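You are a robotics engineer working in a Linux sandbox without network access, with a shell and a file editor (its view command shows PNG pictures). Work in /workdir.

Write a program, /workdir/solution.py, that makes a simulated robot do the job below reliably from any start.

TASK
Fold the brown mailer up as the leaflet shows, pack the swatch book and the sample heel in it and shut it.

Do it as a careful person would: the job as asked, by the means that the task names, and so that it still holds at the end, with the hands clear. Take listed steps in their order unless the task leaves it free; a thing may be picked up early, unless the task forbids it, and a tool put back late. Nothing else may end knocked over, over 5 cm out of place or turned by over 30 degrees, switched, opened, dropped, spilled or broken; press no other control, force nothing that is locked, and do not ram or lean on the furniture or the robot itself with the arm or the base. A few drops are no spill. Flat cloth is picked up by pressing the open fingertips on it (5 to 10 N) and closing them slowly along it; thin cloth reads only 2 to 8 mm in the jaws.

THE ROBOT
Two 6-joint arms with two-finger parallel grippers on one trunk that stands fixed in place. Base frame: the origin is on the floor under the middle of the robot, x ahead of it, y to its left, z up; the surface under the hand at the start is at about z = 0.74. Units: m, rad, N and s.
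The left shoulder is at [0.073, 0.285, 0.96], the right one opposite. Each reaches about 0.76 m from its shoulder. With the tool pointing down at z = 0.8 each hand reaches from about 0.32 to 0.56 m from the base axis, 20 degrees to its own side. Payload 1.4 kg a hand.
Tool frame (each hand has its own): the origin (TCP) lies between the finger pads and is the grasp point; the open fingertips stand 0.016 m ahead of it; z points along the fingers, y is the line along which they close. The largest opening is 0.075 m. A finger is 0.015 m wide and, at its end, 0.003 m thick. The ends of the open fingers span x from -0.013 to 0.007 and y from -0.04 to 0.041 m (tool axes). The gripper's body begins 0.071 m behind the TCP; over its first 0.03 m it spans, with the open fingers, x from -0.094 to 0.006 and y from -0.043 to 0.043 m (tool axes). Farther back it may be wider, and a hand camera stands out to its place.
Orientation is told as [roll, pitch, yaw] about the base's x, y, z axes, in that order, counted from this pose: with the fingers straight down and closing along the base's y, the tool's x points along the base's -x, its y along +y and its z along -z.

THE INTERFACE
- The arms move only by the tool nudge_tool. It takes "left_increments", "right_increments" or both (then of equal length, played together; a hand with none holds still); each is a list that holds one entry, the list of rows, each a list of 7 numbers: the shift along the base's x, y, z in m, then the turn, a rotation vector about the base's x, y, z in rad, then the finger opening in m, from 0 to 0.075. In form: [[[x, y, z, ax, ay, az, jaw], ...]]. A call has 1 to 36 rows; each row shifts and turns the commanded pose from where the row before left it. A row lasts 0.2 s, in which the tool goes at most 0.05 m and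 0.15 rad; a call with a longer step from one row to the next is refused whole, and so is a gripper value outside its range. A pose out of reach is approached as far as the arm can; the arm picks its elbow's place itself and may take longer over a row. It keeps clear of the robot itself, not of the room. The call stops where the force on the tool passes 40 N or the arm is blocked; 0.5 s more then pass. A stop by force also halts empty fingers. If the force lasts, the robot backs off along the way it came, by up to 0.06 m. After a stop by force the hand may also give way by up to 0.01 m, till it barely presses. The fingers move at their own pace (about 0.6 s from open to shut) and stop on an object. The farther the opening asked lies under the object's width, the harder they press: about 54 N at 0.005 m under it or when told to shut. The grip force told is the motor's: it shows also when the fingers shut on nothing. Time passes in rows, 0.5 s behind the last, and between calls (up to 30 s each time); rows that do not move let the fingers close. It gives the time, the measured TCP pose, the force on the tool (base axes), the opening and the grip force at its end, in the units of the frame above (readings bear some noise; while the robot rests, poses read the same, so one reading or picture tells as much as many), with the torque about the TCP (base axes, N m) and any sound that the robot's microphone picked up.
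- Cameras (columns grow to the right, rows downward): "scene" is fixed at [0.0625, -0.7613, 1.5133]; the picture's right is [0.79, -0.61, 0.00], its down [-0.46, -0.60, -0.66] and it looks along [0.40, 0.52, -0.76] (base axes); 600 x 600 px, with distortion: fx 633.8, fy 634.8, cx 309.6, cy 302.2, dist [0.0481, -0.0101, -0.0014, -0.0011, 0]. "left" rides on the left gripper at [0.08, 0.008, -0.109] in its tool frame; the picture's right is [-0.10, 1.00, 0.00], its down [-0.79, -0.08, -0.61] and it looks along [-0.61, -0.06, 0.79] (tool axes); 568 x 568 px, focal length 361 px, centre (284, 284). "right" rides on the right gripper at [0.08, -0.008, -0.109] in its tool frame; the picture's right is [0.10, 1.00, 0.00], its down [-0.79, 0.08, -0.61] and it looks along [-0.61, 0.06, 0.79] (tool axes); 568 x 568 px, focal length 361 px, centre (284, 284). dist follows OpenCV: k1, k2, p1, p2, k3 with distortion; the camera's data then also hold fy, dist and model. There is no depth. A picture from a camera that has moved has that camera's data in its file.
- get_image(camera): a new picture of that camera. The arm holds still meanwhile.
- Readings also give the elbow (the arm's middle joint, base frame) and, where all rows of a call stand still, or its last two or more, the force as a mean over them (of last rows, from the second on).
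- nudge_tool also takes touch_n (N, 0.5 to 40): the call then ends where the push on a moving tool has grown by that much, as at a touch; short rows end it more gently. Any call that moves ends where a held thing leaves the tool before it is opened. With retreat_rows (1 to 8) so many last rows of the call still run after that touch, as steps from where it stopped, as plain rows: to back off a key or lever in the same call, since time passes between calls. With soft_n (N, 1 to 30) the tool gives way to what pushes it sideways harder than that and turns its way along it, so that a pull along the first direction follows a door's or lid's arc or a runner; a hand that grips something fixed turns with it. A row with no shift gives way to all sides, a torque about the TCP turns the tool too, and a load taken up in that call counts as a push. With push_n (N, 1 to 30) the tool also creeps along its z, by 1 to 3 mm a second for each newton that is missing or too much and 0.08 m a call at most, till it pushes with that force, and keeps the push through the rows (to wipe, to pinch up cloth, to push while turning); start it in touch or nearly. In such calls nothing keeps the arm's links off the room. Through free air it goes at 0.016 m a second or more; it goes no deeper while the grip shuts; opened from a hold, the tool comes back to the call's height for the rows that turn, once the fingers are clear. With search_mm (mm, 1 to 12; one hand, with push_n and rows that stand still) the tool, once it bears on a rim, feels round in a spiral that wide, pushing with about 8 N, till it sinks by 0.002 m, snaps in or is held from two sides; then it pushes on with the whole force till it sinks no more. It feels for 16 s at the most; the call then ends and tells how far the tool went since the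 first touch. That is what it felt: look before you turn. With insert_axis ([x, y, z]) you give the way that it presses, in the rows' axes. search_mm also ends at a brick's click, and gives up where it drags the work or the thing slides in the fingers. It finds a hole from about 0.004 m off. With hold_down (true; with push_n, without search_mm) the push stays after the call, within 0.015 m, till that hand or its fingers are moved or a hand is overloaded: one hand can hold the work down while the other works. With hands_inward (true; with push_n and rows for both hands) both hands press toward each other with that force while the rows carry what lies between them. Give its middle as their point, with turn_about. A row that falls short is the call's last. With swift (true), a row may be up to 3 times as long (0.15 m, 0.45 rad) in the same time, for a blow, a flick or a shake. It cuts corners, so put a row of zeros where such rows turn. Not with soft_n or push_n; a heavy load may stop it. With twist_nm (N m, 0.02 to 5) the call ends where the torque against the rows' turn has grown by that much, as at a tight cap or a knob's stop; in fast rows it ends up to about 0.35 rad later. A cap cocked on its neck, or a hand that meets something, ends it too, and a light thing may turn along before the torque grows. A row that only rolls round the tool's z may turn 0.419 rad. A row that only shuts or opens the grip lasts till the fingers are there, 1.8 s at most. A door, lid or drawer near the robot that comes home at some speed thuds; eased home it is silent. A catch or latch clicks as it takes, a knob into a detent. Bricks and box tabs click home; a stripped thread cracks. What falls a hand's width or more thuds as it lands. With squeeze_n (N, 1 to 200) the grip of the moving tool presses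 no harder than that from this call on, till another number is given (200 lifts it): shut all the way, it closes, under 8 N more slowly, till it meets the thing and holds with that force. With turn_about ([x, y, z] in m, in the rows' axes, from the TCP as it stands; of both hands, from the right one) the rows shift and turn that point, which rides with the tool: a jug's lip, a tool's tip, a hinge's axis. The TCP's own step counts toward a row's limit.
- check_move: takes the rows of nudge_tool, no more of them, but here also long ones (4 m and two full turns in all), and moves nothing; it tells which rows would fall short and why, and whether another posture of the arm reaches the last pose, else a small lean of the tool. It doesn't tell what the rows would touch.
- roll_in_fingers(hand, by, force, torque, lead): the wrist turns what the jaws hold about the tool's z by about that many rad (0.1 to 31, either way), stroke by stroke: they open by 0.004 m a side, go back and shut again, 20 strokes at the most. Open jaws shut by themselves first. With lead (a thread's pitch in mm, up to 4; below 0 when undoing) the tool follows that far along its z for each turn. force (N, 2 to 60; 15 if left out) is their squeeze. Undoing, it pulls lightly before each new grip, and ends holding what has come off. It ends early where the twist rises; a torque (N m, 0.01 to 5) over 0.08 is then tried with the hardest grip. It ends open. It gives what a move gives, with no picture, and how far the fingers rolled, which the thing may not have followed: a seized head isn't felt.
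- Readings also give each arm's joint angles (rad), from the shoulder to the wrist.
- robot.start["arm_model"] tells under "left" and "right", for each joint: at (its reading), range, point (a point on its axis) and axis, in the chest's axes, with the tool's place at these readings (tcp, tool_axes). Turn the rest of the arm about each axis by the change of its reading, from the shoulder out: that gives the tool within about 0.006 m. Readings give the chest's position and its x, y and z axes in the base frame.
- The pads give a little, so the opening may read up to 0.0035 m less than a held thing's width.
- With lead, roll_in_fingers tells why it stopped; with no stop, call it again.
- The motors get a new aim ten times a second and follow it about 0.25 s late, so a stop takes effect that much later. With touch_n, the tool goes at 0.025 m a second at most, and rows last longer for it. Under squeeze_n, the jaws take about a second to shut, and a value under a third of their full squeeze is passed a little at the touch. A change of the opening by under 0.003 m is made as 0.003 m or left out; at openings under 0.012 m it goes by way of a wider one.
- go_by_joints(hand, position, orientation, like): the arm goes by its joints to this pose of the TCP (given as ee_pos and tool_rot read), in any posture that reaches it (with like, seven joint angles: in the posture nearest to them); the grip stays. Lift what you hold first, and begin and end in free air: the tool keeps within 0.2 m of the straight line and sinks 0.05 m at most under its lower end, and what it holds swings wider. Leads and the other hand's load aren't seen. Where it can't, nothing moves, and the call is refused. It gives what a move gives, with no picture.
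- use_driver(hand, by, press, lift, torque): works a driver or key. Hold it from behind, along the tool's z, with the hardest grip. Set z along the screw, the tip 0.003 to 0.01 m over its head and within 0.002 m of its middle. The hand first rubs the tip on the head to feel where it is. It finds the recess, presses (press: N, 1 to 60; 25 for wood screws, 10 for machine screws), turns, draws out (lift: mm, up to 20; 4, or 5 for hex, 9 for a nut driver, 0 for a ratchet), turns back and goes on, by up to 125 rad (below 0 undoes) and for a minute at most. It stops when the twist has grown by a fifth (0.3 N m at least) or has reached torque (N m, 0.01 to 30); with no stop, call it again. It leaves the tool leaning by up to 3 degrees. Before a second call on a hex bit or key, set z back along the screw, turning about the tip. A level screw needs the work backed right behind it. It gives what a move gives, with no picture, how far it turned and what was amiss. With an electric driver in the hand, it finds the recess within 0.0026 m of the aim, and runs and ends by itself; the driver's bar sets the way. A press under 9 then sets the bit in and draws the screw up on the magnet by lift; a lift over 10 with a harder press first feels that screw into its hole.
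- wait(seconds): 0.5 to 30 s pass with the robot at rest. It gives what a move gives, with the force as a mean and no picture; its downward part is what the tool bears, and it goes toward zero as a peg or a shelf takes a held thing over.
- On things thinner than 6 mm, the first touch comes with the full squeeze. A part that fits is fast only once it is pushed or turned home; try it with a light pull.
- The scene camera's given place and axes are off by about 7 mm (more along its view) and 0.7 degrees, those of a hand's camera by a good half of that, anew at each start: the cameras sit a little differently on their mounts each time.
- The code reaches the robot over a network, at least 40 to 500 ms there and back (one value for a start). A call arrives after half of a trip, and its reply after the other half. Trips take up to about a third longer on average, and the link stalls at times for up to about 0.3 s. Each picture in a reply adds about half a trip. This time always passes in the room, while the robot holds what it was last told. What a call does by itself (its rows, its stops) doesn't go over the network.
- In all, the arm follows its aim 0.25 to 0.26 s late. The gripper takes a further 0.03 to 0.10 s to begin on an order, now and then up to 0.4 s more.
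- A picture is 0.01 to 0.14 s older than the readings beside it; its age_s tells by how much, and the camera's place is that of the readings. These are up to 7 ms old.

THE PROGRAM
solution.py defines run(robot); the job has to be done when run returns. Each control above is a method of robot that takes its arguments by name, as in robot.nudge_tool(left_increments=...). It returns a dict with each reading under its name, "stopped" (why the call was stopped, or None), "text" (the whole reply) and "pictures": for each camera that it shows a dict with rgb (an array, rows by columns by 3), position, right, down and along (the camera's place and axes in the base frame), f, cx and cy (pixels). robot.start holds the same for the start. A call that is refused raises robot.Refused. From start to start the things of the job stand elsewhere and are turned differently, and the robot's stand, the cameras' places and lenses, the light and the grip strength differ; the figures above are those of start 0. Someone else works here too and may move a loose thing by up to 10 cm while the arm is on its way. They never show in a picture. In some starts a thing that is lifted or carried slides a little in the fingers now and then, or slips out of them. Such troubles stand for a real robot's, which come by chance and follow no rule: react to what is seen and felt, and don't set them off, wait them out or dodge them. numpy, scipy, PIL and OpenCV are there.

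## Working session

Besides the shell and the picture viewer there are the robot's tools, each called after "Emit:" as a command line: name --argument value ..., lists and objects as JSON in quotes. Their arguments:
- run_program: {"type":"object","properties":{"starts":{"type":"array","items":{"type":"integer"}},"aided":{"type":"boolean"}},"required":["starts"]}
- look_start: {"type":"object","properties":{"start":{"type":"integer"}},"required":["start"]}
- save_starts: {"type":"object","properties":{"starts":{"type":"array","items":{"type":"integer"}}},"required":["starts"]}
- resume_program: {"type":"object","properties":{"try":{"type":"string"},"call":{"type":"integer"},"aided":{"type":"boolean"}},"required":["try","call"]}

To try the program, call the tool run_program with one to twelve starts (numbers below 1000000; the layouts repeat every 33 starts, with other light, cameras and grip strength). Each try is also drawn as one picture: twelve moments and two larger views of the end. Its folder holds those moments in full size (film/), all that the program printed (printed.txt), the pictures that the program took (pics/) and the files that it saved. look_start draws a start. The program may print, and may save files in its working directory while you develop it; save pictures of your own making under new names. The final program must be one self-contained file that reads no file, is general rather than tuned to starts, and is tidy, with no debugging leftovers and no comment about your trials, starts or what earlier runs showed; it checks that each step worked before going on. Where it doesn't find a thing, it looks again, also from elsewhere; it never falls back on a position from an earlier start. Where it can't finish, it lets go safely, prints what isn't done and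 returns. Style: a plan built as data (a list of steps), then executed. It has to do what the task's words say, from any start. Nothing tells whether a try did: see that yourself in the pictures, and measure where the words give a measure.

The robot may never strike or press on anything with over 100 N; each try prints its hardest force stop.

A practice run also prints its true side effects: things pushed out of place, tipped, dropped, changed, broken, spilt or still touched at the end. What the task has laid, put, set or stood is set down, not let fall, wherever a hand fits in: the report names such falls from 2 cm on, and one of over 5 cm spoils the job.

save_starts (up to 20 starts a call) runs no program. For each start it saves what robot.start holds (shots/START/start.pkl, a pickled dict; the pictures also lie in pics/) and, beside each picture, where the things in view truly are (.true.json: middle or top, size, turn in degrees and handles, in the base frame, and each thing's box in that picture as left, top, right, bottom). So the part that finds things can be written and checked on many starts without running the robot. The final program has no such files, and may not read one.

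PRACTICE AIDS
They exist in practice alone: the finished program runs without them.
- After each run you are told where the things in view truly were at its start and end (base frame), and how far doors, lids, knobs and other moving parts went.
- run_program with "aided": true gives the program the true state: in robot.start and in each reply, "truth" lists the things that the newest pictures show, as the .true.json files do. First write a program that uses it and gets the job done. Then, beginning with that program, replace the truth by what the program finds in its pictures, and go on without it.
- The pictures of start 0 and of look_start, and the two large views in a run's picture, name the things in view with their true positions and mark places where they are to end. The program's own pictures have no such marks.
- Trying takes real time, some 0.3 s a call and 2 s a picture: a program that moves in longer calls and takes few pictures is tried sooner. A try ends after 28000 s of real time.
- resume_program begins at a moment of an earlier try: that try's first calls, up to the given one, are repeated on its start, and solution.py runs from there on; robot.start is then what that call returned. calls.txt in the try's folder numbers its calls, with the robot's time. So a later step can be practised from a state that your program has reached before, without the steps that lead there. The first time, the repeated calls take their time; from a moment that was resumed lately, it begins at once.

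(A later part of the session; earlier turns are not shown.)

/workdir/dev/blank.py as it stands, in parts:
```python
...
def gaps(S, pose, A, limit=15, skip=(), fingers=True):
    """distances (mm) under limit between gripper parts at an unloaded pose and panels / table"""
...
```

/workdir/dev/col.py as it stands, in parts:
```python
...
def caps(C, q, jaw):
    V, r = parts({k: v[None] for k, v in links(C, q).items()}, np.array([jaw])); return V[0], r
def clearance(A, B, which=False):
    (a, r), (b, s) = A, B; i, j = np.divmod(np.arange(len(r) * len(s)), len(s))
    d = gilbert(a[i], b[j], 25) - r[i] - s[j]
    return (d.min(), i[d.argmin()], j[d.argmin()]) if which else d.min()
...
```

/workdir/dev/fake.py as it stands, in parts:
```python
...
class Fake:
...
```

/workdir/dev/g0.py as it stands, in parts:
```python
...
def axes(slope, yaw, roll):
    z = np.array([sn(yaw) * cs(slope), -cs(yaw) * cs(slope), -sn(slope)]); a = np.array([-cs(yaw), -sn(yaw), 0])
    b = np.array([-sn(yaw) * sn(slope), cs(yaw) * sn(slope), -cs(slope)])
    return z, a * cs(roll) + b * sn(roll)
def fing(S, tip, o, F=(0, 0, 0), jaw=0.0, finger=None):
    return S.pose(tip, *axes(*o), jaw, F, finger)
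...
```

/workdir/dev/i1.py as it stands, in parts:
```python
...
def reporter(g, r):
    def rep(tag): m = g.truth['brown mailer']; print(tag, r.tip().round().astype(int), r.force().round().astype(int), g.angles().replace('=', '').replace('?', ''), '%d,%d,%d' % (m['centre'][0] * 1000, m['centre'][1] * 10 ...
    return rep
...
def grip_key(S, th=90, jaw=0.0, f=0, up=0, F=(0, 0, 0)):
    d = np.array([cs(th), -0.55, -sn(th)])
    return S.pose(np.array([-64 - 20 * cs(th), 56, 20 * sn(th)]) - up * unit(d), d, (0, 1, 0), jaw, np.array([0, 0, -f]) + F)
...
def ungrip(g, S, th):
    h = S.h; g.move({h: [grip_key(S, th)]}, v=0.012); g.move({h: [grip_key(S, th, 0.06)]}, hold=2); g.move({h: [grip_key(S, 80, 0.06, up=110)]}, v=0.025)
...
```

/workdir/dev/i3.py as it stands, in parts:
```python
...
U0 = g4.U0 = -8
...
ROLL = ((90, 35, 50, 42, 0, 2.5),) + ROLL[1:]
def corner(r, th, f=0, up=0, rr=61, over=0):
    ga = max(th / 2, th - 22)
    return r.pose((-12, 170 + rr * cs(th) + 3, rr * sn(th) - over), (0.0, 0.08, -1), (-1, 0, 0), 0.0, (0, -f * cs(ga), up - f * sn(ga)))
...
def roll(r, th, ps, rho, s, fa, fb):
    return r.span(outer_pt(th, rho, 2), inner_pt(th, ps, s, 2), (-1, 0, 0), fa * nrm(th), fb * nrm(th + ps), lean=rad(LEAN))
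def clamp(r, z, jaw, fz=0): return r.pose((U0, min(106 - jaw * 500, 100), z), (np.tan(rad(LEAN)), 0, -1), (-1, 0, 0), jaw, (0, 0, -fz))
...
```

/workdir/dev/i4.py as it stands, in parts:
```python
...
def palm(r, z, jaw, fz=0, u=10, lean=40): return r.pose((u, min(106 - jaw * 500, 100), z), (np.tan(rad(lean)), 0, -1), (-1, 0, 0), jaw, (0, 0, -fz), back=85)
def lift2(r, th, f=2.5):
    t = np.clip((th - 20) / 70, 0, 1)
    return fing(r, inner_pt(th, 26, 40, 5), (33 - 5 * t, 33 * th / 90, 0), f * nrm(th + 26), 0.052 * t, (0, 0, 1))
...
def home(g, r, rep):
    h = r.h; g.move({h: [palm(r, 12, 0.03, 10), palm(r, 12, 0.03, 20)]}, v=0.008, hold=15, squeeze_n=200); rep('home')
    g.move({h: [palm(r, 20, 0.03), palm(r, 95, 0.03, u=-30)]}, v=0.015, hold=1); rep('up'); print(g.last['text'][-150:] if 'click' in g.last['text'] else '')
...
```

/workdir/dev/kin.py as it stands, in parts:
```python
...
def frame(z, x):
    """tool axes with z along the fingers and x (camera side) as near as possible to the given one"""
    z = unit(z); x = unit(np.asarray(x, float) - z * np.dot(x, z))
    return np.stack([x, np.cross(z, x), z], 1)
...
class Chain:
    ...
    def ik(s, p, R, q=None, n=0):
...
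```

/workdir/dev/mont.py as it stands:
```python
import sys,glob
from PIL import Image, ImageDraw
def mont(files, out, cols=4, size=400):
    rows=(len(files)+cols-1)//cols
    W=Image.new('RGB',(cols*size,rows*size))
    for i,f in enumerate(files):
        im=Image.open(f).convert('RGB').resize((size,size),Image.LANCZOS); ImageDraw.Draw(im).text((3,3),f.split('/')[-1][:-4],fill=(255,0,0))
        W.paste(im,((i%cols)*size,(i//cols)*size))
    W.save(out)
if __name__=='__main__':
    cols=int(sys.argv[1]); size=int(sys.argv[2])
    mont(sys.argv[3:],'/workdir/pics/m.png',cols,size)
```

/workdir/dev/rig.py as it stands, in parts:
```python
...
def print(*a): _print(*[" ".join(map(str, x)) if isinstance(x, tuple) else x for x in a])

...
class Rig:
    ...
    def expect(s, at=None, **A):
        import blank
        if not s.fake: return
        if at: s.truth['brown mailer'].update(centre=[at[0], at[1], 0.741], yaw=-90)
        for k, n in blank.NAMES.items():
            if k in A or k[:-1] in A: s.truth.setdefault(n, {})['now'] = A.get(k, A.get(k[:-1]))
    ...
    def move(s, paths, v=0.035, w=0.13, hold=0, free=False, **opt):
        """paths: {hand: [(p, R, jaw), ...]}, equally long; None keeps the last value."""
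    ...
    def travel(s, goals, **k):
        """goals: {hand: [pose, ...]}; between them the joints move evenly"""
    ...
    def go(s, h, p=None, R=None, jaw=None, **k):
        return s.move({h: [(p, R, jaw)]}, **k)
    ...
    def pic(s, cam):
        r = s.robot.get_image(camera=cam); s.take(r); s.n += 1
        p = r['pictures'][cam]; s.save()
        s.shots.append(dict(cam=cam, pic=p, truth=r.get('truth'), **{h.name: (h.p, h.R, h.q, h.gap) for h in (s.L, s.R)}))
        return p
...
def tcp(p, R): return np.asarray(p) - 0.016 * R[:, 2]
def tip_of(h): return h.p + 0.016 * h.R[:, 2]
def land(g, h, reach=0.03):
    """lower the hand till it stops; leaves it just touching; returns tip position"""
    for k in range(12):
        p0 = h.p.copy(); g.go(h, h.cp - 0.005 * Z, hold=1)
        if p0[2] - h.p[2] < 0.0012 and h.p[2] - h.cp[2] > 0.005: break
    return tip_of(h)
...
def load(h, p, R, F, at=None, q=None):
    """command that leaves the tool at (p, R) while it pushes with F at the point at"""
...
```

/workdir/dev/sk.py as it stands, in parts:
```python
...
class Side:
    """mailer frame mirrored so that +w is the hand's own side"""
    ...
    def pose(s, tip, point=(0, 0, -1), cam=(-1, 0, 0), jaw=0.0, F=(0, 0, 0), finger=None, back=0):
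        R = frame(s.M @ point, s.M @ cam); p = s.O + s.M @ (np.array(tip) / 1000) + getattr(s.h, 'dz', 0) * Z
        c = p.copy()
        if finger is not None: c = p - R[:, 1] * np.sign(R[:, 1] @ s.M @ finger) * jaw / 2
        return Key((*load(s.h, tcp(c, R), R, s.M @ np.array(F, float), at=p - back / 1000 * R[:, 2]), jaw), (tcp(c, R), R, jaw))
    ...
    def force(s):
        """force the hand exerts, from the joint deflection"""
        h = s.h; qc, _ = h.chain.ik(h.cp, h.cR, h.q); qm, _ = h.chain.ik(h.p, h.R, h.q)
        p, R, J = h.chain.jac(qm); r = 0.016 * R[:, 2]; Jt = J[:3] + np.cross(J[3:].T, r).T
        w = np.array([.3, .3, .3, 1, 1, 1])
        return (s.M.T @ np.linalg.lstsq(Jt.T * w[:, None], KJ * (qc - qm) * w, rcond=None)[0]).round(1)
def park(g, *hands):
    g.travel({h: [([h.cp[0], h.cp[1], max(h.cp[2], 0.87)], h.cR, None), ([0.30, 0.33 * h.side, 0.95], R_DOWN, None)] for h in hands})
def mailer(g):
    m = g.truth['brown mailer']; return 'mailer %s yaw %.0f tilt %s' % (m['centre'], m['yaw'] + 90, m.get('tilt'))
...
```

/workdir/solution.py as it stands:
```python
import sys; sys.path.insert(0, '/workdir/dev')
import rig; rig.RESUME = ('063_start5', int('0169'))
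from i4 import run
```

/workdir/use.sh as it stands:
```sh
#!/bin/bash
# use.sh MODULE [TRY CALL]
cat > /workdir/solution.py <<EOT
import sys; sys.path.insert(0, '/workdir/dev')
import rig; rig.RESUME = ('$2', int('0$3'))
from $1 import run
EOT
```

```bash
cd /workdir
cat > dev/i5.py <<'EOF'
from i4 import *
def strip3(g, r, rep, hl, th):
    h = r.h; n = h.name[0].upper(); H = lambda f: grip_key(hl, th, 0, 20, F=(0, -f, 0))
    g.travel({h: [corner(r, 0, rr=85, over=-60)]}); g.go(h, *corner(r, 0, rr=85, over=-12), v=0.015, hold=1)
    land(g, h); h.dz += r.tip()[2] / 1000
    g.move({h: [corner(r, 0, 0, -2, 85), corner(r, 0, 0, -2, 61), corner(r, 0, 11, -2)], hl.h: [H(0), H(0), H(5)]}, v=0.005, hold=1)
    g.move({h: [corner(r, a, 11, 1) for a in (8, 16, 26, 38, 52)]}, v=0.003, hold=6); rep('lifted')
    g.move({h: [corner(r, 40, 0, 0, 63), corner(r, 20, 0, 0, 85)], hl.h: [H(0)]}, v=0.012); g.expect(**{'inner' + n: 25})
    g.travel({h: [fing(r, (U0, 262, 25), (35, 0, 0))]})
    g.move({h: [fing(r, (U0, 245, 5), (33, 0, 0)), fing(r, (U0, 214, 4), (33, 0, 0)), lift2(r, 0, 1)]}, v=0.012, hold=1); rep('under')
    g.expect(**{'inner' + n: 25, 'outer' + n: 90})
    g.move({h: [lift2(r, t) for t in range(15, 91, 15)]}, v=0.012, hold=1); rep(90)
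    g.expect(**{'inner' + n: 90, 'top' + n: 90})
    for k in ((90, 40, 48, 40, 0, 2.5),) + ROLL[1:]: g.move({h: [roll(r, *k)]}, v=0.01, w=0.1, hold=1); rep(k[1])
    g.move({h: [clamp(r, 32, 0.042, 2), clamp(r, 24, 0.026, 1), palm(r, 17, 0.026)]}, v=0.006, hold=10); rep('down')
    g.move({h: [palm(r, 17, 0.0)]}, hold=4, squeeze_n=40); rep('shut'); print(h.gap)
    home(g, r, rep)
def run(robot):
    g = Rig(robot); L, R = g.L, g.R; r = Side(g, R); rep = reporter(g, r); g.expect(front=90, back=90, fear=88, bear=88, outerL=90, topL=90, innerL=90)
    T = Side(g, L, (0.467, 0), 0); o = (35, 40, 0)
    g.travel({R: [fing(r, (10, 170, 140), o)]}); g.move({R: [fing(r, (35, 130, 118), o)]}); g.pic('right')
    g.move({R: [fing(r, (75, 130, 118), o, (2, 0, 0))]}, v=0.012, hold=2); rep(75)
    g.move({R: [fing(r, (105, 122, 115), o, (4, 0, 0))]}, v=0.012, hold=10); rep(105)
    g.move({R: [fing(r, (35, 130, 118), o), fing(r, (10, 200, 120), o)]}, v=0.02, hold=1); rep('rel')
    strip3(g, r, rep, T, 90); g.travel({R: [fing(r, (-60, 230, 130), (70, 30, 0))]}); park(g, R); g.pic('left'); g.pic('scene'); rep('end')
EOF
cd dev && python3 fake.py i5 5 0.465 0 0 2>&1 | grep -v "^[a-z0-9]* \[" | head -20; cd .. && ./use.sh i5 064_start5 184
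```

```text
0.0
   ## call 26 {'r body:outerR': 9, 'r body:topR': 9, 'r body:innerR': 9}
```

Emit:
resume_program --try "064_start5" --call 184 --aided true

```text
start 5: the program ran to its end; ended at 550 s after 32 calls; force stops 0; side effects: mailer front is still touched; picture: runs/065_start5/film.png
truly, at the start (base frame, m): brown mailer middle [0.395, -0.087, 0.741], turned -88.0 degrees; swatch book middle [0.324, 0.266, 0.748], turned 124.0 degrees; brown mailer inside top [0.399, -0.087, 0.743], turned -88.0 degrees; sample heel middle [0.369, -0.461, 0.748], turned 30.0 degrees; brown mailer left front ear middle [0.297, 0.039, 0.741], turned to -0.0 degrees (shut 90.0, open 0.0); brown mailer left wall top middle [0.39, 0.083, 0.741], turned to 0.0 degrees (shut 90.0, open 0.0); brown mailer left outer wall middle [0.391, 0.048, 0.741], turned to 0.0 degrees (shut 90.0, open 0.0); brown mailer left inner wall middle [0.389, 0.117, 0.741], turned to 0.0 degrees (shut 90.0, open 0.0); brown mailer right front ear middle [0.305, -0.218, 0.741], turned to -0.0 degrees (shut 90.0, open 0.0); brown mailer left back ear middle [0.485, 0.045, 0.741], turned to 0.0 degrees (shut 90.0, open 0.0); brown mailer right outer wall middle [0.4, -0.222, 0.741], turned to 0.0 degrees (shut 90.0, open 0.0); brown mailer right wall top middle [0.401, -0.257, 0.741], turned to 0.0 degrees (shut 90.0, open 0.0); brown mailer right inner wall middle [0.402, -0.291, 0.741], turned to 0.0 degrees (shut 90.0, open 0.0); brown mailer front wall middle [0.3, -0.09, 0.741], turned to 0.0 degrees (shut 90.0, open 0.0); brown mailer right back ear middle [0.494, -0.212, 0.741], turned to 0.0 degrees (shut 90.0, open 0.0); brown mailer back wall middle [0.491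, -0.084, 0.741], turned to -0.0 degrees (shut 90.0, open 0.0)
truly, at the end (base frame, m): brown mailer middle [0.468, -0.001, 0.742], turned -89.0 degrees; swatch book middle [0.335, 0.349, 0.748], turned 179.0 degrees; brown mailer inside top [0.472, -0.001, 0.743], turned -89.0 degrees; sample heel middle [0.369, -0.461, 0.748], turned 30.0 degrees; brown mailer front wall middle [0.404, -0.003, 0.773], turned to 90.5 degrees (shut 90.0, open 0.0); brown mailer left outer wall middle [0.465, 0.102, 0.773], turned to 89.6 degrees (shut 90.0, open 0.0); brown mailer left wall top middle [0.465, 0.099, 0.804], turned to 92.3 degrees (shut 90.0, open 0.0); brown mailer back wall middle [0.532, 0.0, 0.773], turned to 89.3 degrees (shut 90.0, open 0.0); brown mailer left lid wing middle [0.531, 0.116, 0.868], turned to 1.4 degrees (shut 90.0, open 0.0); brown mailer lid middle [0.534, 0.0, 0.867], turned to -1.2 degrees (shut 90.0, open 0.0); brown mailer right inner wall middle [0.47, -0.098, 0.775], turned to 98.6 degrees (shut 90.0, open 0.0); brown mailer right outer wall middle [0.47, -0.105, 0.773], turned to 89.6 degrees (shut 90.0, open 0.0); brown mailer right wall top middle [0.47, -0.101, 0.805], turned to 80.6 degrees (shut 90.0, open 0.0); brown mailer right back ear middle [0.506, -0.1, 0.772], turned to 89.6 degrees (shut 90.0, open 0.0); brown mailer tuck flap middle [0.538, 0.001, 0.957], turned to -0.5 degrees (shut 90.0, open 0.0); brown mailer right lid wing middle [0.546, -0.113, 0.868], turned to -21.4 degrees (shut 90.0, open 0.0)
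truly, parts that move: brown mailer left front ear turns from 90 (shut) to 0 (open) degrees: -0 at the start, -0 to 89.6 on the way, 89.6 at the end; brown mailer left wall top turns from 90 (shut) to 0 (open) degrees: 0 at the start, 0 to 93.4 on the way, 92.3 at the end; brown mailer left outer wall turns from 90 (shut) to 0 (open) degrees: 0 at the start, 0 to 89.6 on the way, 89.6 at the end; brown mailer left inner wall turns from 90 (shut) to 0 (open) degrees: 0 at the start, 0 to 99.4 on the way, 87 at the end; brown mailer right front ear turns from 90 (shut) to 0 (open) degrees: -0 at the start, -0 to 90 on the way, 89.6 at the end; brown mailer left back ear turns from 90 (shut) to 0 (open) degrees: 0 at the start, 0 to 89.6 on the way, 89.6 at the end; brown mailer right outer wall turns from 90 (shut) to 0 (open) degrees: 0 at the start, 0 to 90.4 on the way, 89.6 at the end; brown mailer right wall top turns from 90 (shut) to 0 (open) degrees: 0 at the start, 0 to 98.9 on the way, 80.6 at the end
75 [ 77 133 121] [ 2 -1 -1] bw87 fw90 lbe90 lfe90 liw87 low90 lwt92 l-4 rbe85 rfe88 rlw-16 463,-4,-1 #188
105 [118 131 122] [ 2 -1  0] bw85 fw90 lbe90 lfe90 liw87 low90 lwt92 l-6 rbe85 rfe88 rlw-44 464,-3,0 #189
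rel [  9 201 117] [0 0 1] bw88 fw90 lbe90 lfe90 liw87 low90 lwt92 rbe85 rfe88 rlw-21 464,-3,0 #190
lifted [-11 209  44] [ 0 -9 -3] bw88 fw90 lbe90 lfe90 liw87 low90 lwt92 rbe85 rfe88 riw30 rlw-21 rwt15 464,-3,0 #200
under [ -8 213  14] [ 0 -1  1] bw88 fw90 lbe90 lfe90 liw87 low90 lwt92 rbe85 rfe88 riw16 rlw-21 row4 rwt4 464,-3,-1 #203
90 [-20 100  83] [ 1 -3 -1] bw88 fw90 lbe90 lfe90 liw87 low90 lwt92 rbe90 rfe90 riw22 rlw-21 row90 rwt10 464,-3,0 #204
40 [-13  92  78] [ 2 -4 -3] bw88 fw90 lbe90 lfe90 liw87 low90 lwt92 rbe90 rfe90 riw28 rlw-21 row90 rwt24 464,-3,0 #205
65 [-10  85  68] [ 1 -2 -3] bw88 fw90 lbe90 lfe90 liw87 low90 lwt92 rbe90 rfe90 riw29 rlw-21 row90 rwt59 464,-3,0 #206
95 [-8 85 57] [ 0  0 -3] bw88 fw90 lbe90 lfe90 liw87 low90 lwt92 rbe90 rfe90 riw27 rlw-21 row90 rwt94 464,-3,0 #207
120 [-7 79 54] [ 0  1 -4] bw88 fw90 lbe90 lfe90 liw87 low90 lwt92 rbe89 rfe90 riw32 rlw-21 row88 rwt98 464,-3,0 #208
down [ 5 82 31] [  8   0 -10] bw88 fw90 lbe90 lfe90 liw87 low90 lwt92 rbe90 rfe90 riw60 rlw-21 row90 rwt99 467,-2,1 #209
shut [ 9 89 31] [ 6  0 -9] bw88 fw90 lbe90 lfe90 liw87 low90 lwt92 rbe90 rfe90 riw104 rlw-21 row90 rwt76 468,-1,2 #210
0.0086
   !! call 211 clear 0.000 trunk 0.039 {}
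   note: 211 heard click, click
home [ 2 97 12] [  7  -1 -24] bw89 fw90 lbe90 lfe90 liw87 low90 lwt92 rbe90 rfe90 riw99 rlw-21 row90 rwt80 468,-1,2 #211
up [-30  91  94] [-1  0  1] bw89 fw90 lbe90 lfe90 liw87 low90 lwt92 rbe90 rfe90 riw99 rlw-21 row90 rwt81 468,-1,2 #212

end [-158  329  196] [0 0 0] bw89 fw90 lbe90 lfe90 liw87 low90 lwt92 rbe90 rfe90 riw99 rlw-21 row90 rwt81 468,-1,1 #216
```

```bash
cd /workdir
cat > dev/j1.py <<'EOF'
from i5 import *
def pack(g, h, name, width, w, lean=27):
    b = g.truth[name]; c = np.array(b['centre']); a = rad((b['yaw'] + 90) % 180 - 90); e = np.array([np.cos(a), np.sin(a), 0])
    R = frame(e * sn(lean) - Z * cs(lean), -e); p = np.array([c[0], c[1], 0.74 + 0.007]); P = lambda up, j: (tcp(p + up * Z, R), R, j)
    g.travel({h: [P(0.07, 0.075)]}); g.move({h: [P(0.025, 0.075)]}); g.move({h: [P(0, 0.075)]}, v=0.012, hold=1); print('at', tip_of(h) - p)
    g.go(h, jaw=0.0, hold=4, squeeze_n=20); print(name, h.gap)
    S = Side(g, h); Q = lambda z, j, u=2: S.pose((u, w, z), (sn(lean), 0, -cs(lean)), (-1, 0, 0), j); gap = h.gap
    g.move({h: [P(0.11, 0)]}); g.travel({h: [Q(110, 0, -12)]}); g.move({h: [Q(85, 0, -5), Q(35, 0, 0)]}, v=0.02); g.move({h: [Q(9, 0)]}, v=0.008, hold=2); print(S.tip(), S.force(), g.truth[name]['centre'])
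    g.go(h, jaw=gap + 0.01, hold=3, squeeze_n=200); g.move({h: [Q(40, gap + 0.01, -8), Q(110, gap + 0.01, -30)]}, v=0.02); park(g, h); print(g.truth[name]['centre'], g.truth[name]['yaw'], mailer(g))
def run(robot):
    g = Rig(robot); L, R = g.L, g.R; r = Side(g, R); rep = reporter(g, r); g.expect(front=90, back=90, fear=88, bear=88, outer=90, top=90, inner=90)
    T = Side(g, L, (0.467, 0), 0)
    if g.fake: g.go(L, *grip_key(T, 90))
    g.travel({R: [fing(r, (-60, 230, 130), (70, 30, 0)), palm(r, 95, 0.03, u=-30)]}); g.move({R: [palm(r, 30, 0.03, u=15)]}, v=0.02); g.pic('scene')
    for f in (15, 22, 28): g.move({R: [palm(r, 12, 0.03, f, u=20)]}, v=0.008, hold=10); rep(f)
    g.move({R: [palm(r, 20, 0.03, u=15), palm(r, 95, 0.03, u=-30)]}, v=0.015, hold=1); rep('up')
    g.travel({R: [fing(r, (-60, 230, 130), (70, 30, 0))]}); park(g, R); ungrip(g, T, 90); park(g, L); g.pic('right'); g.pic('left')
    pack(g, R, 'sample heel', 56, 28); pack(g, L, 'swatch book', 44, 37); g.pic('scene'); g.pic('left'); rep('packed')
EOF
cd dev && python3 fake.py j1 5 0.465 0 0 2>&1 | grep -v "^[a-z0-9]* \[" | head -20; cd .. && ./use.sh j1 065_start5 216; python3 -c "
import json
for t in json.load(open('shots/5/pics/000_scene.true.json'))['things']:
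    if 'heel' in t['name'] or 'book' in t['name']: print(t)"
```

```text
   !! call 3 clear -0.000 trunk 0.020 {}
   !! call 5 clear -0.000 trunk 0.044 {}
   ## call 5 {'r body:outerR': 9, 'r body:topR': 9, 'r body:innerR': 9}
   ## call 6 {'r body:outerR': 9, 'r body:topR': 9, 'r body:innerR': 9}
   ## call 7 {'r body:outerR': 9, 'r body:topR': 9, 'r body:innerR': 9}
   !! call 8 clear 0.000 trunk 0.016 {}
sample heel 0.0
   ## call 22 {'r f:flap': 6, 'r body:flap': 4}
[ 2. 28.  9.] [ 0. -0. -0.] [0.369, -0.461, 0.748]
[0.369, -0.461, 0.748] 30.0 mailer [0.465, 0.0, 0.741] yaw 0 tilt 0
   !! call 28 clear 0.396 trunk -0.001 {}
   !! call 29 clear 0.400 trunk 0.001 {}
   !! call 30 clear 0.408 trunk 0.000 {}
   !! call 31 clear 0.414 trunk 0.000 {}
swatch book 0.0
   !! call 32 clear 0.391 trunk 0.001 {}
   !! call 33 clear 0.196 trunk -0.001 {}
[ 2. 37.  9.] [ 0. -0. -0.] [0.324, 0.266, 0.748]
[0.324, 0.266, 0.748] 124.0 mailer [0.465, 0.0, 0.741] yaw 0 tilt 0
{'name': 'swatch book', 'centre': [0.324, 0.266, 0.748], 'size': [0.1, 0.044, 0.017], 'yaw': 124.0, 'tilt': 0, 'foot_top_z': [0.74, 0.757], 'box': [296, 454, 352, 534]}
{'name': 'sample heel', 'centre': [0.369, -0.461, 0.748], 'size': [0.064, 0.056, 0.017], 'yaw': 30.0, 'tilt': 0, 'foot_top_z': [0.74, 0.757], 'box': [368, 194, 401, 215]}
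```

```bash
cd /workdir && sed -i 's/g.travel({h: \[Q(110, 0, -12)\]}); g.move({h: \[Q(85, 0, -5), Q(35, 0, 0)\]}, v=0.02)/g.travel({h: [Q(110, 0, -45)]}); g.move({h: [Q(95, 0, -4), Q(35, 0, 0)]}, v=0.02)/; s/lean=27/lean=30/' dev/j1.py && cd dev && python3 fake.py j1 5 0.465 0 0 2>&1 | grep "##"
```

```text
   ## call 5 {'r body:outerR': 9, 'r body:topR': 9, 'r body:innerR': 9}
   ## call 6 {'r body:outerR': 9, 'r body:topR': 9, 'r body:innerR': 9}
   ## call 7 {'r body:outerR': 9, 'r body:topR': 9, 'r body:innerR': 9}
```

Emit:
resume_program --try "065_start5" --call 216 --aided true

```text
start 5: the program ran to its end; ended at 635 s after 39 calls; force stops 0; side effects: none; picture: runs/066_start5/film.png
truly, at the start (base frame, m): brown mailer middle [0.395, -0.087, 0.741], turned -88.0 degrees; swatch book middle [0.324, 0.266, 0.748], turned 124.0 degrees; brown mailer inside top [0.399, -0.087, 0.743], turned -88.0 degrees; sample heel middle [0.369, -0.461, 0.748], turned 30.0 degrees; brown mailer left front ear middle [0.297, 0.039, 0.741], turned to -0.0 degrees (shut 90.0, open 0.0); brown mailer left wall top middle [0.39, 0.083, 0.741], turned to 0.0 degrees (shut 90.0, open 0.0); brown mailer left outer wall middle [0.391, 0.048, 0.741], turned to 0.0 degrees (shut 90.0, open 0.0); brown mailer left inner wall middle [0.389, 0.117, 0.741], turned to 0.0 degrees (shut 90.0, open 0.0); brown mailer right front ear middle [0.305, -0.218, 0.741], turned to -0.0 degrees (shut 90.0, open 0.0); brown mailer left back ear middle [0.485, 0.045, 0.741], turned to 0.0 degrees (shut 90.0, open 0.0); brown mailer right outer wall middle [0.4, -0.222, 0.741], turned to 0.0 degrees (shut 90.0, open 0.0); brown mailer right wall top middle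 [0.401, -0.257, 0.741], turned to 0.0 degrees (shut 90.0, open 0.0); brown mailer right inner wall middle [0.402, -0.291, 0.741], turned to 0.0 degrees (shut 90.0, open 0.0); brown mailer front wall middle [0.3, -0.09, 0.741], turned to 0.0 degrees (shut 90.0, open 0.0); brown mailer right back ear middle [0.494, -0.212, 0.741], turned to 0.0 degrees (shut 90.0, open 0.0); brown mailer back wall middle [0.491, -0.084, 0.741], turned to -0.0 degrees (shut 90.0, open 0.0)
truly, at the end (base frame, m): brown mailer middle [0.467, -0.002, 0.741], turned -90.0 degrees; swatch book middle [0.47, 0.04, 0.751], turned 180.0 degrees; brown mailer inside top [0.471, -0.002, 0.743], turned -90.0 degrees; sample heel middle [0.463, -0.04, 0.751], turned 2.0 degrees; brown mailer right wall top middle [0.466, -0.102, 0.805], turned to 80.6 degrees (shut 90.0, open 0.0); brown mailer left wall top middle [0.467, 0.098, 0.804], turned to 92.3 degrees (shut 90.0, open 0.0); brown mailer left lid wing middle [0.533, 0.113, 0.868], turned to 1.4 degrees (shut 90.0, open 0.0); brown mailer right outer wall middle [0.466, -0.105, 0.773], turned to 89.6 degrees (shut 90.0, open 0.0); brown mailer right lid wing middle [0.541, -0.116, 0.868], turned to -21.4 degrees (shut 90.0, open 0.0); brown mailer left outer wall middle [0.467, 0.102, 0.773], turned to 89.6 degrees (shut 90.0, open 0.0); brown mailer right inner wall middle [0.466, -0.098, 0.775], turned to 98.6 degrees (shut 90.0, open 0.0); orange t-shirt middle [0.634, 0.392, 0.782], its own corners (two of the hem, then the upper outer ends) [[0.625, 0.487, 0.744], [0.652, 0.383, 0.742], [0.501, 0.47, 0.753], [0.692, 0.462, 0.741]], the middle of its top edge [0.601, 0.282, 0.744], 12% lying open; brown mailer front wall middle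 [0.403, -0.001, 0.773], turned to 90.5 degrees (shut 90.0, open 0.0); brown mailer tuck flap middle [0.536, -0.002, 0.957], turned to -0.5 degrees (shut 90.0, open 0.0); brown mailer lid middle [0.533, -0.002, 0.867], turned to -1.1 degrees (shut 90.0, open 0.0); red cloth middle [0.582, -0.577, 0.762], its own corners [[0.57, -0.591, 0.741], [0.672, -0.568, 0.741], [0.484, -0.594, 0.759], [0.476, -0.596, 0.742]], 19% lying open
truly, parts that move: brown mailer left front ear turns from 90 (shut) to 0 (open) degrees: -0 at the start, -0 to -0 on the way, -0 at the end; brown mailer left wall top turns from 90 (shut) to 0 (open) degrees: 0 at the start, 0 to 92.3 on the way, 92.3 at the end; brown mailer left outer wall turns from 90 (shut) to 0 (open) degrees: 0 at the start, 0 to 89.6 on the way, 89.6 at the end; brown mailer left inner wall turns from 90 (shut) to 0 (open) degrees: 0 at the start, 0 to 0 on the way, 0 at the end; brown mailer right front ear turns from 90 (shut) to 0 (open) degrees: -0 at the start, -0 to 90 on the way, 89.6 at the end; brown mailer left back ear turns from 90 (shut) to 0 (open) degrees: 0 at the start, 0 to 0 on the way, 0 at the end; brown mailer right outer wall turns from 90 (shut) to 0 (open) degrees: 0 at the start, 0 to 90.4 on the way, 89.6 at the end; brown mailer right wall top turns from 90 (shut) to 0 (open) degrees: 0 at the start, 0 to 98.9 on the way, 80.6 at the end
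   !! call 220 clear 0.000 trunk 0.048 {}
15 [ 3 95 13] [ 10  -1 -23] bw89 fw90 lbe90 lfe90 liw87 low90 lwt92 rbe90 rfe90 riw99 rlw-21 row90 rwt81 468,-1,1 #220
22 [ 1 94  8] [ 10   0 -28] bw89 fw90 lbe90 lfe90 liw87 low90 lwt92 rbe90 rfe90 riw99 rlw-21 row90 rwt81 468,-1,1 #221
28 [-3 96  3] [ 10   0 -32] bw89 fw90 lbe90 lfe90 liw87 low90 lwt92 rbe90 rfe90 riw99 rlw-21 row90 rwt81 468,-1,1 #222
   !! call 223 clear -0.000 trunk 0.018 {}
up [-32  90  95] [ 1  0 -1] bw89 fw90 lbe90 lfe90 liw87 low90 lwt92 rbe90 rfe90 riw99 rlw-21 row90 rwt81 468,-1,1 #223
at [ 0.0002 -0.005   0.0035]
sample heel 0.0538
[ 0.1 26.  19.1] [ 2.6 -0.7 -4.8] [0.464, -0.039, 0.754]
[0.463, -0.04, 0.751] 2.0 mailer [0.467, -0.002, 0.741] yaw 0 tilt 0
   !! call 243 clear 0.491 trunk -0.001 {}
   !! call 244 clear 0.507 trunk -0.001 {}
   !! call 245 clear 0.510 trunk -0.001 {}
at [0.0018 0.0008 0.0012]
   !! call 246 clear 0.512 trunk -0.001 {}
swatch book 0.0437
   !! call 247 clear 0.506 trunk -0.001 {}
   !! call 248 clear 0.193 trunk -0.001 {}
[ 1.5 37.1 12.8] [ 1.  -0.4 -1.9] [0.47, 0.04, 0.753]
[0.47, 0.04, 0.751] 180.0 mailer [0.467, -0.002, 0.741] yaw 0 tilt 0
packed [-174  327  196] [0 0 0] bw89 fw90 lbe90 lfe90 liw87 low90 lwt92 rbe90 rfe90 riw99 rlw-21 row90 rwt81 467,-2,0 #255
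```

```bash
cd /workdir; ls runs/066_start5/pics/*.png; python3 dev/mont.py 3 560 $(ls runs/066_start5/pics/*.png | tail -4) runs/066_start5/film/05*.png runs/066_start5/film/09*.png
```

```text
runs/066_start5/pics/272_scene.png
runs/066_start5/pics/275_scene.png
runs/066_start5/pics/287_right.png
runs/066_start5/pics/288_left.png
runs/066_start5/pics/312_scene.png
runs/066_start5/pics/313_left.png
```

View /workdir/pics/m.png

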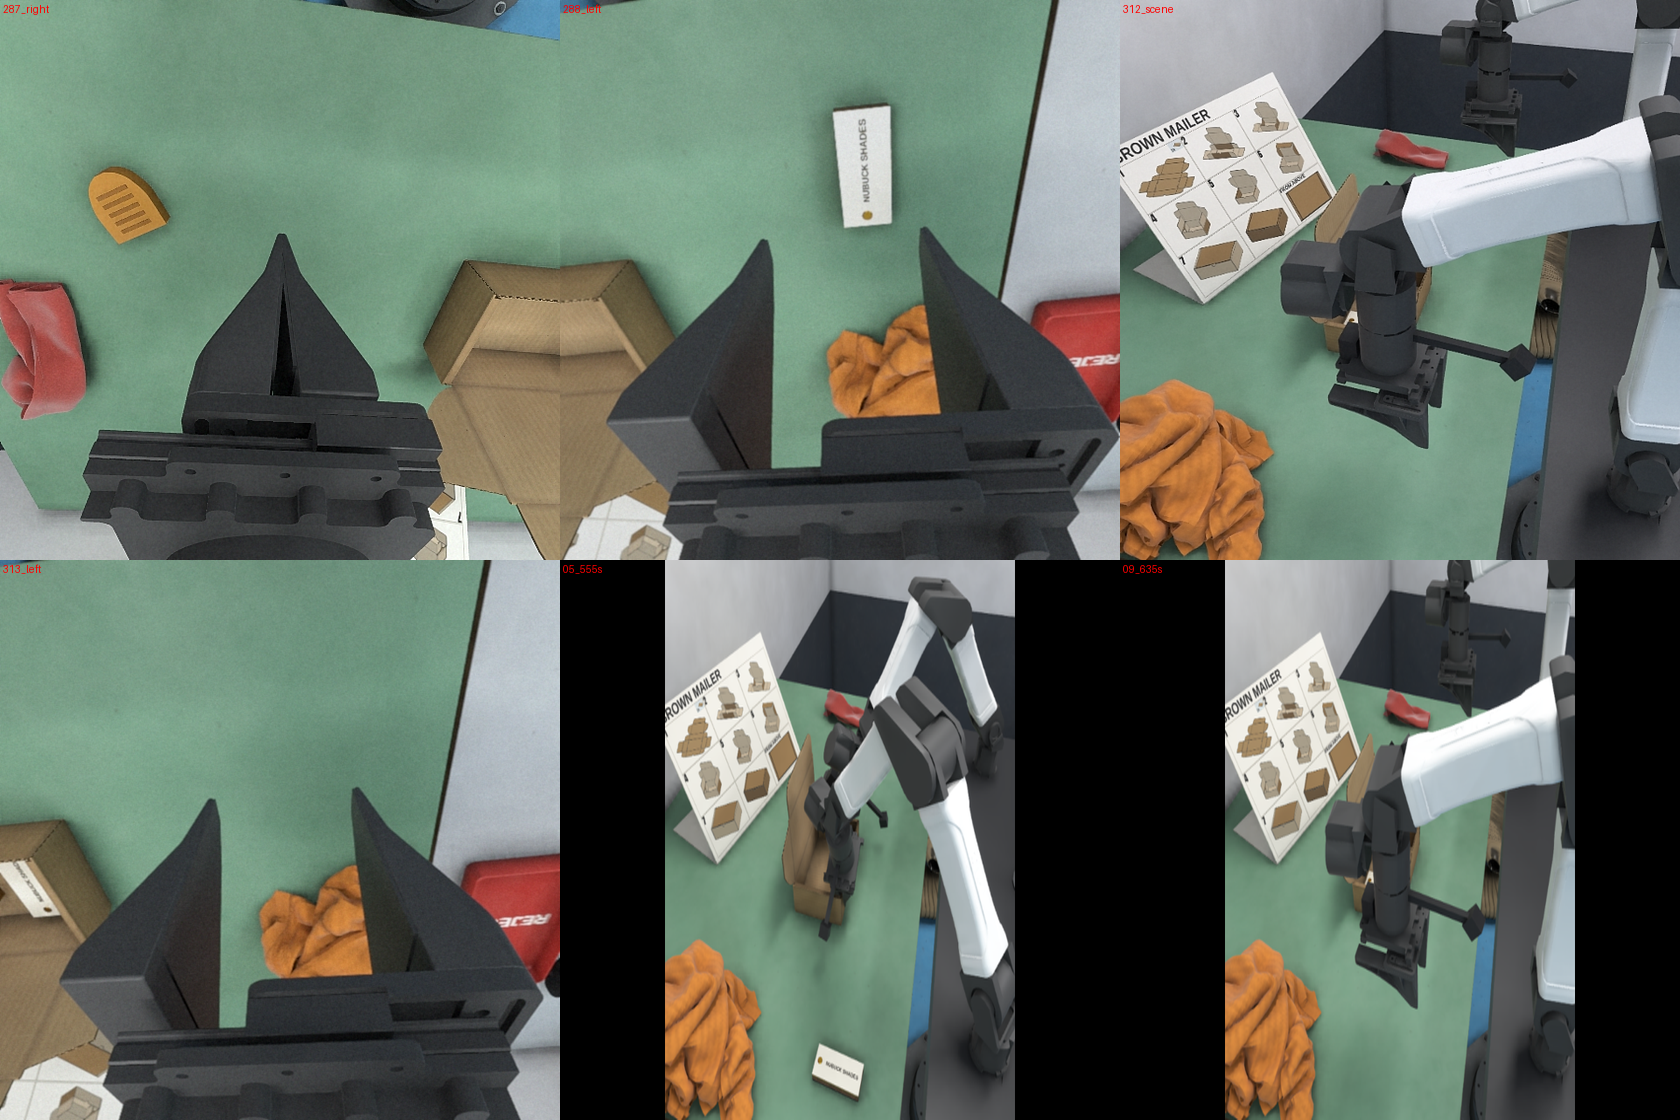

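```bash
cd /workdir && cat dev/kin.py | head -120; cat dev/col.py
```

```text
import numpy as np
from scipy.spatial.transform import Rotation as Rot

R_DOWN = np.diag([-1.0, 1.0, -1.0])
def rot(v):
    return Rot.from_rotvec(np.asarray(v, float)).as_matrix()
def rotvec(R):
    return Rot.from_matrix(R).as_rotvec()
def from_rpy(rpy):
    return Rot.from_euler('xyz', rpy).as_matrix() @ R_DOWN
def to_rpy(R):
    return Rot.from_matrix(R @ R_DOWN).as_euler('xyz')
def unit(v):
    v = np.asarray(v, float); return v / np.linalg.norm(v)
def frame(z, x):
    """tool axes with z along the fingers and x (camera side) as near as possible to the given one"""
    z = unit(z); x = unit(np.asarray(x, float) - z * np.dot(x, z))
    return np.stack([x, np.cross(z, x), z], 1)
def axis_rot(a, t):
    K = np.array([[0, -a[2], a[1]], [a[2], 0, -a[0]], [-a[1], a[0], 0]])
    return np.eye(3) + np.sin(t) * K + (1 - np.cos(t)) * (K @ K)

class Chain:
    USED = [0, 1, 3, 4, 5, 6]
    def __init__(s, m, chest=(0, 0, 0.96)):
        u = s.USED
        s.q0 = np.array(m['at'])[u]; s.lim = np.array(m['range'])[u]
        s.pt = np.array(m['point'])[u] + chest
        s.ax = np.array([unit(m['axis'][i]) for i in u])
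        s.p0 = np.array(m['tcp']) + chest
        U, _, V = np.linalg.svd(np.array(m['tool_axes']).T); s.R0 = U @ V
    def fk(s, q, full=False):
        R = np.eye(3); t = np.zeros(3); P = []; A = []
        for i in range(6):
            P.append(R @ s.pt[i] + t); A.append(R @ s.ax[i])
            Ri = axis_rot(s.ax[i], q[i] - s.q0[i])
            t = t + R @ (s.pt[i] - Ri @ s.pt[i]); R = R @ Ri
        p = R @ s.p0 + t; Rt = R @ s.R0
        return (p, Rt, np.array(P), np.array(A)) if full else (p, Rt)
    def jac(s, q):
        p, R, P, A = s.fk(q, True)
        return p, R, np.vstack([np.cross(A, p - P).T, A.T])
    def ik(s, p, R, q=None, n=0):
        side = np.sign(s.pt[0, 1]); w = p - R @ (0.044, 0, 0.1663) - (0.06, 0.3 * side, 0.96); a = np.arctan2(w[1], w[0])
        b, c, d = Rot.from_matrix(axis_rot((0, 0, 1), -a) @ R).as_euler('YXZ'); b = b % (2 * np.pi)
        x, z = np.hypot(w[0], w[1]) - 0.02 - 0.074 * np.sin(b), w[2] - 0.074 * np.cos(b); l1, l2 = 0.264, 0.2522
        e = np.arccos(np.clip((x * x + z * z - l1 * l1 - l2 * l2) / (2 * l1 * l2), -1, 0.9999))
        q2 = np.arctan2(x, z) - np.arctan2(l2 * np.sin(e), l1 + l2 * np.cos(e)); q3 = e + 0.2402
        q = np.clip([-side * a, q2, q3, b - q2 - q3, np.pi / 2 - side * c, -side * d], s.lim[:, 0], s.lim[:, 1])
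        pc, Rc = s.fk(q); err = np.linalg.norm(np.r_[p - pc, 0.2 * rotvec(R @ Rc.T)])
        return q, (err if err > 6e-4 else 0.0)
    def margin(s, q):
        return np.minimum(q - s.lim[:, 0], s.lim[:, 1] - q).min()
"""convex-part model of the arms, for planning only"""
from kin import *
import os, json, itertools
X0 = dict(tipx=-.01, tipy=.003, bx=-.085, by=.03, bz=-.052, cx=.007, fz=-.071, fr=.004,
          ox0=-.094, ox1=.006, oy=.043, oz0=-.071, oz1=-.101, orad=.004,
          mr=.03, mz=-.15, camx=.095, camz=-.12, camr=.022, sr=.01,
          j5a=.06, j5b=-.06, j5r=.03, j5z=-.17, wy=.03, wr=.035, eo=.07, fo=0., far=.04, lr=.03, uar=.04,
          tx=.12, tz=.93, tz0=.8)
X = json.load(open('/workdir/dev/col.json')) if os.path.exists('/workdir/dev/col.json') else dict(X0)
def links(C, q):
    p, R, P, A = C.fk(q, True); n = A[1]; pl = lambda Y: Y - n * ((Y - P[0]) @ n)
    return dict(p=p, R=R, S=pl(P[1]), E=pl(P[2]), W=pl(P[3]), n=n, a5=A[4])
def parts(K, jaw, x=None):
    """K: dict of arrays with a leading sample axis -> vertices (n, parts, 12, 3), radii"""
    x = x or X; j = np.asarray(jaw) / 2; o = 0 * j
    def T(pts): return K['p'][:, None] + np.einsum('nij,nkj->nki', K['R'], np.stack([np.stack([a + o, b + o, c + o], -1) for a, b, c in pts], 1))
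    L = []
    for g in (1, -1):
        L.append((T([(a, g * (j + b), z) for z, xa, yb in ((.016, x['tipx'], x['tipy']), (x['bz'], x['bx'], x['by']), (x['fz'], x['bx'], x['by'])) for a in (xa, x['cx']) for b in (0, yb)]), x['fr']))
    L.append((T(list(itertools.product((x['ox0'], x['ox1']), (x['oy'], -x['oy']), (x['oz0'], x['oz1'])))), x['orad']))
    L.append((T([(-.044, 0, -.11), (-.044, 0, x['mz'])]), x['mr']))
    L.append((T([(x['camx'], 0, x['camz'])]), x['camr'])); L.append((T([(x['camx'], 0, x['camz']), (-.044, 0, -.13)]), x['sr']))
    c5 = T([(-.044, 0, x['j5z'])])[:, 0]; W, E, n = K['W'], K['E'], K['n']; f = (W - E) / np.linalg.norm(W - E, axis=1)[:, None]; up = np.cross(f, n)
    S = lambda *a: np.stack(a, 1)
    L += [(S(c5 - K['a5'] * x['j5a'], c5 - K['a5'] * x['j5b']), x['j5r']), (S(W + n * x['wy'], W - n * x['wy']), x['wr']), (S(E + up * x['eo'], W + up * x['fo']), x['far']),
          (S(W, c5 - K['a5'] * x['j5a']), x['lr']), (S(K['S'], E), x['uar'])]
    return np.stack([v[:, np.arange(12) % v.shape[1]] for v, r in L], 1), np.array([r for v, r in L])
def gilbert(A, B, it=40):
    """distance between the hulls of A and B, (m, k, 3) each"""
    i = np.arange(len(A)); v = A.mean(1) - B.mean(1); best = np.zeros(len(A))
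    for _ in range(it):
        w = A[i, np.einsum('mkj,mj->mk', A, v).argmin(1)] - B[i, np.einsum('mkj,mj->mk', B, v).argmax(1)]
        best = np.maximum(best, (w * v).sum(1) / (np.linalg.norm(v, axis=1) + 1e-12))
        d = w - v; v = v + d * np.clip(-(v * d).sum(1) / ((d * d).sum(1) + 1e-15), 0, 1)[:, None]
    return (np.linalg.norm(v, axis=1) + best) / 2
def caps(C, q, jaw):
    V, r = parts({k: v[None] for k, v in links(C, q).items()}, np.array([jaw])); return V[0], r
def clearance(A, B, which=False):
    (a, r), (b, s) = A, B; i, j = np.divmod(np.arange(len(r) * len(s)), len(s))
    d = gilbert(a[i], b[j], 25) - r[i] - s[j]
    return (d.min(), i[d.argmin()], j[d.argmin()]) if which else d.min()
def trunk_box(x=None):
    x = x or X; return np.array(list(itertools.product((-.1, x['tx']), (-.45, .45), (x['tz0'], x['tz']))))
def trunk(A):
    a, r = A; return (gilbert(a[:8], np.repeat(trunk_box()[None], 8, 0), 40) - r[:8]).min()
```

```bash
cd /workdir && cat > dev/j2.py <<'EOF'
from j1 import *
def lidax(lam): return np.array([-sn(lam), 0, cs(lam)]), np.array([-cs(lam), 0, -sn(lam)])
HINGE = np.array([65, 0, 64.5]); W = np.array([0, 1., 0])
def flap_key(r, ph, s=30, jaw=0.0, out=0, lam=0, b=24, w=64, up=1):
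    e = lidax(lam + ph)[0]; d = -cs(s) * W - sn(s) * e
    return r.pose(HINGE + 124 * lidax(lam)[0] + b * e + w * W - out * d, d, up * e, jaw)
def wing_key(r, ph, o, f=0, off=5, l=42, z=126, back=0):
    a = cs(ph) * W + sn(ph) * np.array([-1, 0, 0]); n = -sn(ph) * W + cs(ph) * np.array([-1, 0, 0])
    return fing(r, np.array([65, 92, z]) + l * a - off * n - back * axes(*o)[0], o, f * n)
EOF
cat > dev/t25.py <<'EOF'
from fake import *
from j2 import *
import blank, io, contextlib
A0 = dict(front=90, back=90, fear=90, bear=90, outer=90, top=90, inner=90, wing=0)
g = Rig(Fake(5, (0.465, 0, 0))); print(g.R.chain.lim.T)
for x0 in (0.465, 0.43):
  for yaw in (0, -20):
    r = Side(g, g.R, (x0, 0), rad(yaw)); l = Side(g, g.L, (x0, 0), rad(yaw)); k = grip_key(l, 90).nom; CL = col.caps(g.L.chain, g.L.chain.ik(*k[:2])[0], 0)
    for s in (15, 30, 45):
      for up in (1, -1):
        out = []; G = {}
        for ph in (0, 40, 80, 115):
            with contextlib.redirect_stdout(io.StringIO()): k = flap_key(r, ph, s, up=up)
            q, e = g.R.chain.ik(*k.nom[:2]); C = col.caps(g.R.chain, q, 0)
            out.append('%s%s c%.0f' % (q[3:].round(1), '!%.0f' % (e * 1000) if e else '', 1000 * col.clearance(C, CL)))
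            for n, d in blank.gaps(r, k, dict(A0, flap=ph), 8, skip=('flap',)).items(): G[n] = min(d, G.get(n, 99))
        print(x0, yaw, s, up, *out, G)
EOF
cd dev && python3 t25.py
```

```text
[[-2.5831 -1.5359  0.0349 -1.5359  0.0349 -2.0595]
 [ 3.0194  2.0595  3.0543  1.5359  3.1067  2.0595]]
0.465 0 15 1 [0.5 0.3 2. ] c58 [-0.3  0.3  1.8] c55 [-1.   0.4  1.6] c34 [-1.5  0.4  1.4]!4 c20 {'f:wingR': -1, 'f:lid': 4}
0.465 0 15 -1 [ 0.6  0.3 -1. ] c58 [-0.3  0.4 -1.2] c55 [-1.2  0.5 -1.5] c34 [-1.5  0.4 -1.8]!77 c18 {}
0.465 0 30 1 [0.9 0.5 1.8] c74 [-0.1  0.6  1.7] c52 [-1.1  0.7  1.6] c18 [-1.5  0.7  1.5]!61 c3 {'f:wingR': -1}
0.465 0 30 -1 [ 1.   0.6 -1.2] c74 [-0.1  0.7 -1.3] c52 [-1.2  0.8 -1.5] c18 [-1.5  0.8 -1.7]!139 c14 {}
0.465 0 45 1 [1.1 0.8 1.8] c69 [-0.   0.9  1.8] c38 [-1.2  1.   1.6] c5 [-1.5  1.   1.5]!118 c0 {}
0.465 0 45 -1 [ 1.3  0.8 -1.2] c69 [ 0.   1.1 -1.2] c38 [-1.2  1.2 -1.5] c1 [-1.5  1.2 -1.8]!180 c-0 {}
0.465 -20 15 1 [-0.6  0.5  2.1]!122 c59 [-0.9  0.7  2.1]!23 c54 [-1.3  0.8  1.7] c34 [-1.5  0.7  1.3]!32 c22 {'f:wingR': -1, 'f:lid': 4}
0.465 -20 15 -1 [-0.3  0.6 -0.4] c58 [-0.8  0.8 -0.9] c55 [-1.4  1.  -1.4] c34 [-1.5  0.9 -1.9]!119 c21 {}
0.465 -20 30 1 [0.1 0.7 2.1]!64 c73 [-0.6  1.   2.1]!3 c52 [-1.4  1.1  1.7] c18 [-1.5  1.1  1.3]!112 c3 {'f:wingR': -1}
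0.465 -20 30 -1 [ 0.3  0.8 -0.7] c74 [-0.4  1.1 -1. ] c52 [-1.4  1.4 -1.4] c18 [-1.5  1.3 -1.9]!176 c14 {}
0.465 -20 45 1 [0.5 0.9 2.1]!39 c69 [-0.3  1.3  2.1]!2 c38 [-1.3  1.5  1.7] c5 [-1.5  1.4  1.3]!184 c5 {}
0.465 -20 45 -1 [ 0.7  1.  -0.8] c69 [-0.1  1.4 -0.9] c38 [-1.3  1.8 -1.4] c1 [-1.5  1.7 -1.9]!192 c-0 {}
0.43 0 15 1 [0.4 0.3 2. ] c58 [-0.4  0.3  1.8] c55 [-1.1  0.4  1.6] c34 [-1.5  0.4  1.4]!27 c20 {'f:wingR': -1, 'f:lid': 4}
0.43 0 15 -1 [ 0.5  0.3 -1. ] c58 [-0.4  0.4 -1.2] c55 [-1.3  0.5 -1.5] c34 [-1.5  0.5 -1.8]!108 c17 {}
0.43 0 30 1 [0.8 0.5 1.8] c74 [-0.2  0.6  1.8] c52 [-1.2  0.7  1.6] c18 [-1.5  0.7  1.5]!89 c3 {'f:wingR': -1}
0.43 0 30 -1 [ 0.9  0.6 -1.1] c74 [-0.2  0.7 -1.2] c52 [-1.3  0.9 -1.5] c18 [-1.5  0.8 -1.8]!176 c12 {}
0.43 0 45 1 [1.  0.8 1.8] c69 [-0.1  0.9  1.8] c38 [-1.2  1.   1.6] c5 [-1.5  1.   1.5]!152 c8 {}
0.43 0 45 -1 [ 1.1  0.8 -1.1] c69 [-0.   1.1 -1.2] c38 [-1.3  1.3 -1.5] c1 [-1.5  1.2 -1.8]!217 c0 {}
0.43 -20 15 1 [-0.6  0.5  2.1]!125 c59 [-1.   0.7  2.1]!24 c54 [-1.4  0.8  1.7] c34 [-1.5  0.7  1.3]!60 c22 {'f:wingR': -1, 'f:lid': 4}
0.43 -20 15 -1 [-0.3  0.6 -0.4] c58 [-0.8  0.8 -0.9] c55 [-1.5  1.  -1.4] c34 [-1.5  1.  -1.9]!160 c36 {}
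0.43 -20 30 1 [0.  0.7 2.1]!67 c73 [-0.6  1.   2.1]!6 c51 [-1.4  1.1  1.7] c18 [-1.5  1.1  1.3]!148 c19 {'f:wingR': -1}
0.43 -20 30 -1 [ 0.2  0.8 -0.6] c74 [-0.4  1.2 -0.9] c52 [-1.4  1.4 -1.4] c18 [-1.5  1.4 -1.9]!216 c26 {}
0.43 -20 45 1 [0.5 0.9 2.1]!43 c69 [-0.3  1.3  2.1]!6 c37 [-1.4  1.5  1.7] c5 [-1.5  1.5  1.3]!226 c35 {}
0.43 -20 45 -1 [ 0.6  1.  -0.7] c69 [-0.1  1.5 -0.9] c38 [-1.3  1.9 -1.4] c1 [-1.5  1.8 -2. ]!226 c4 {}
```

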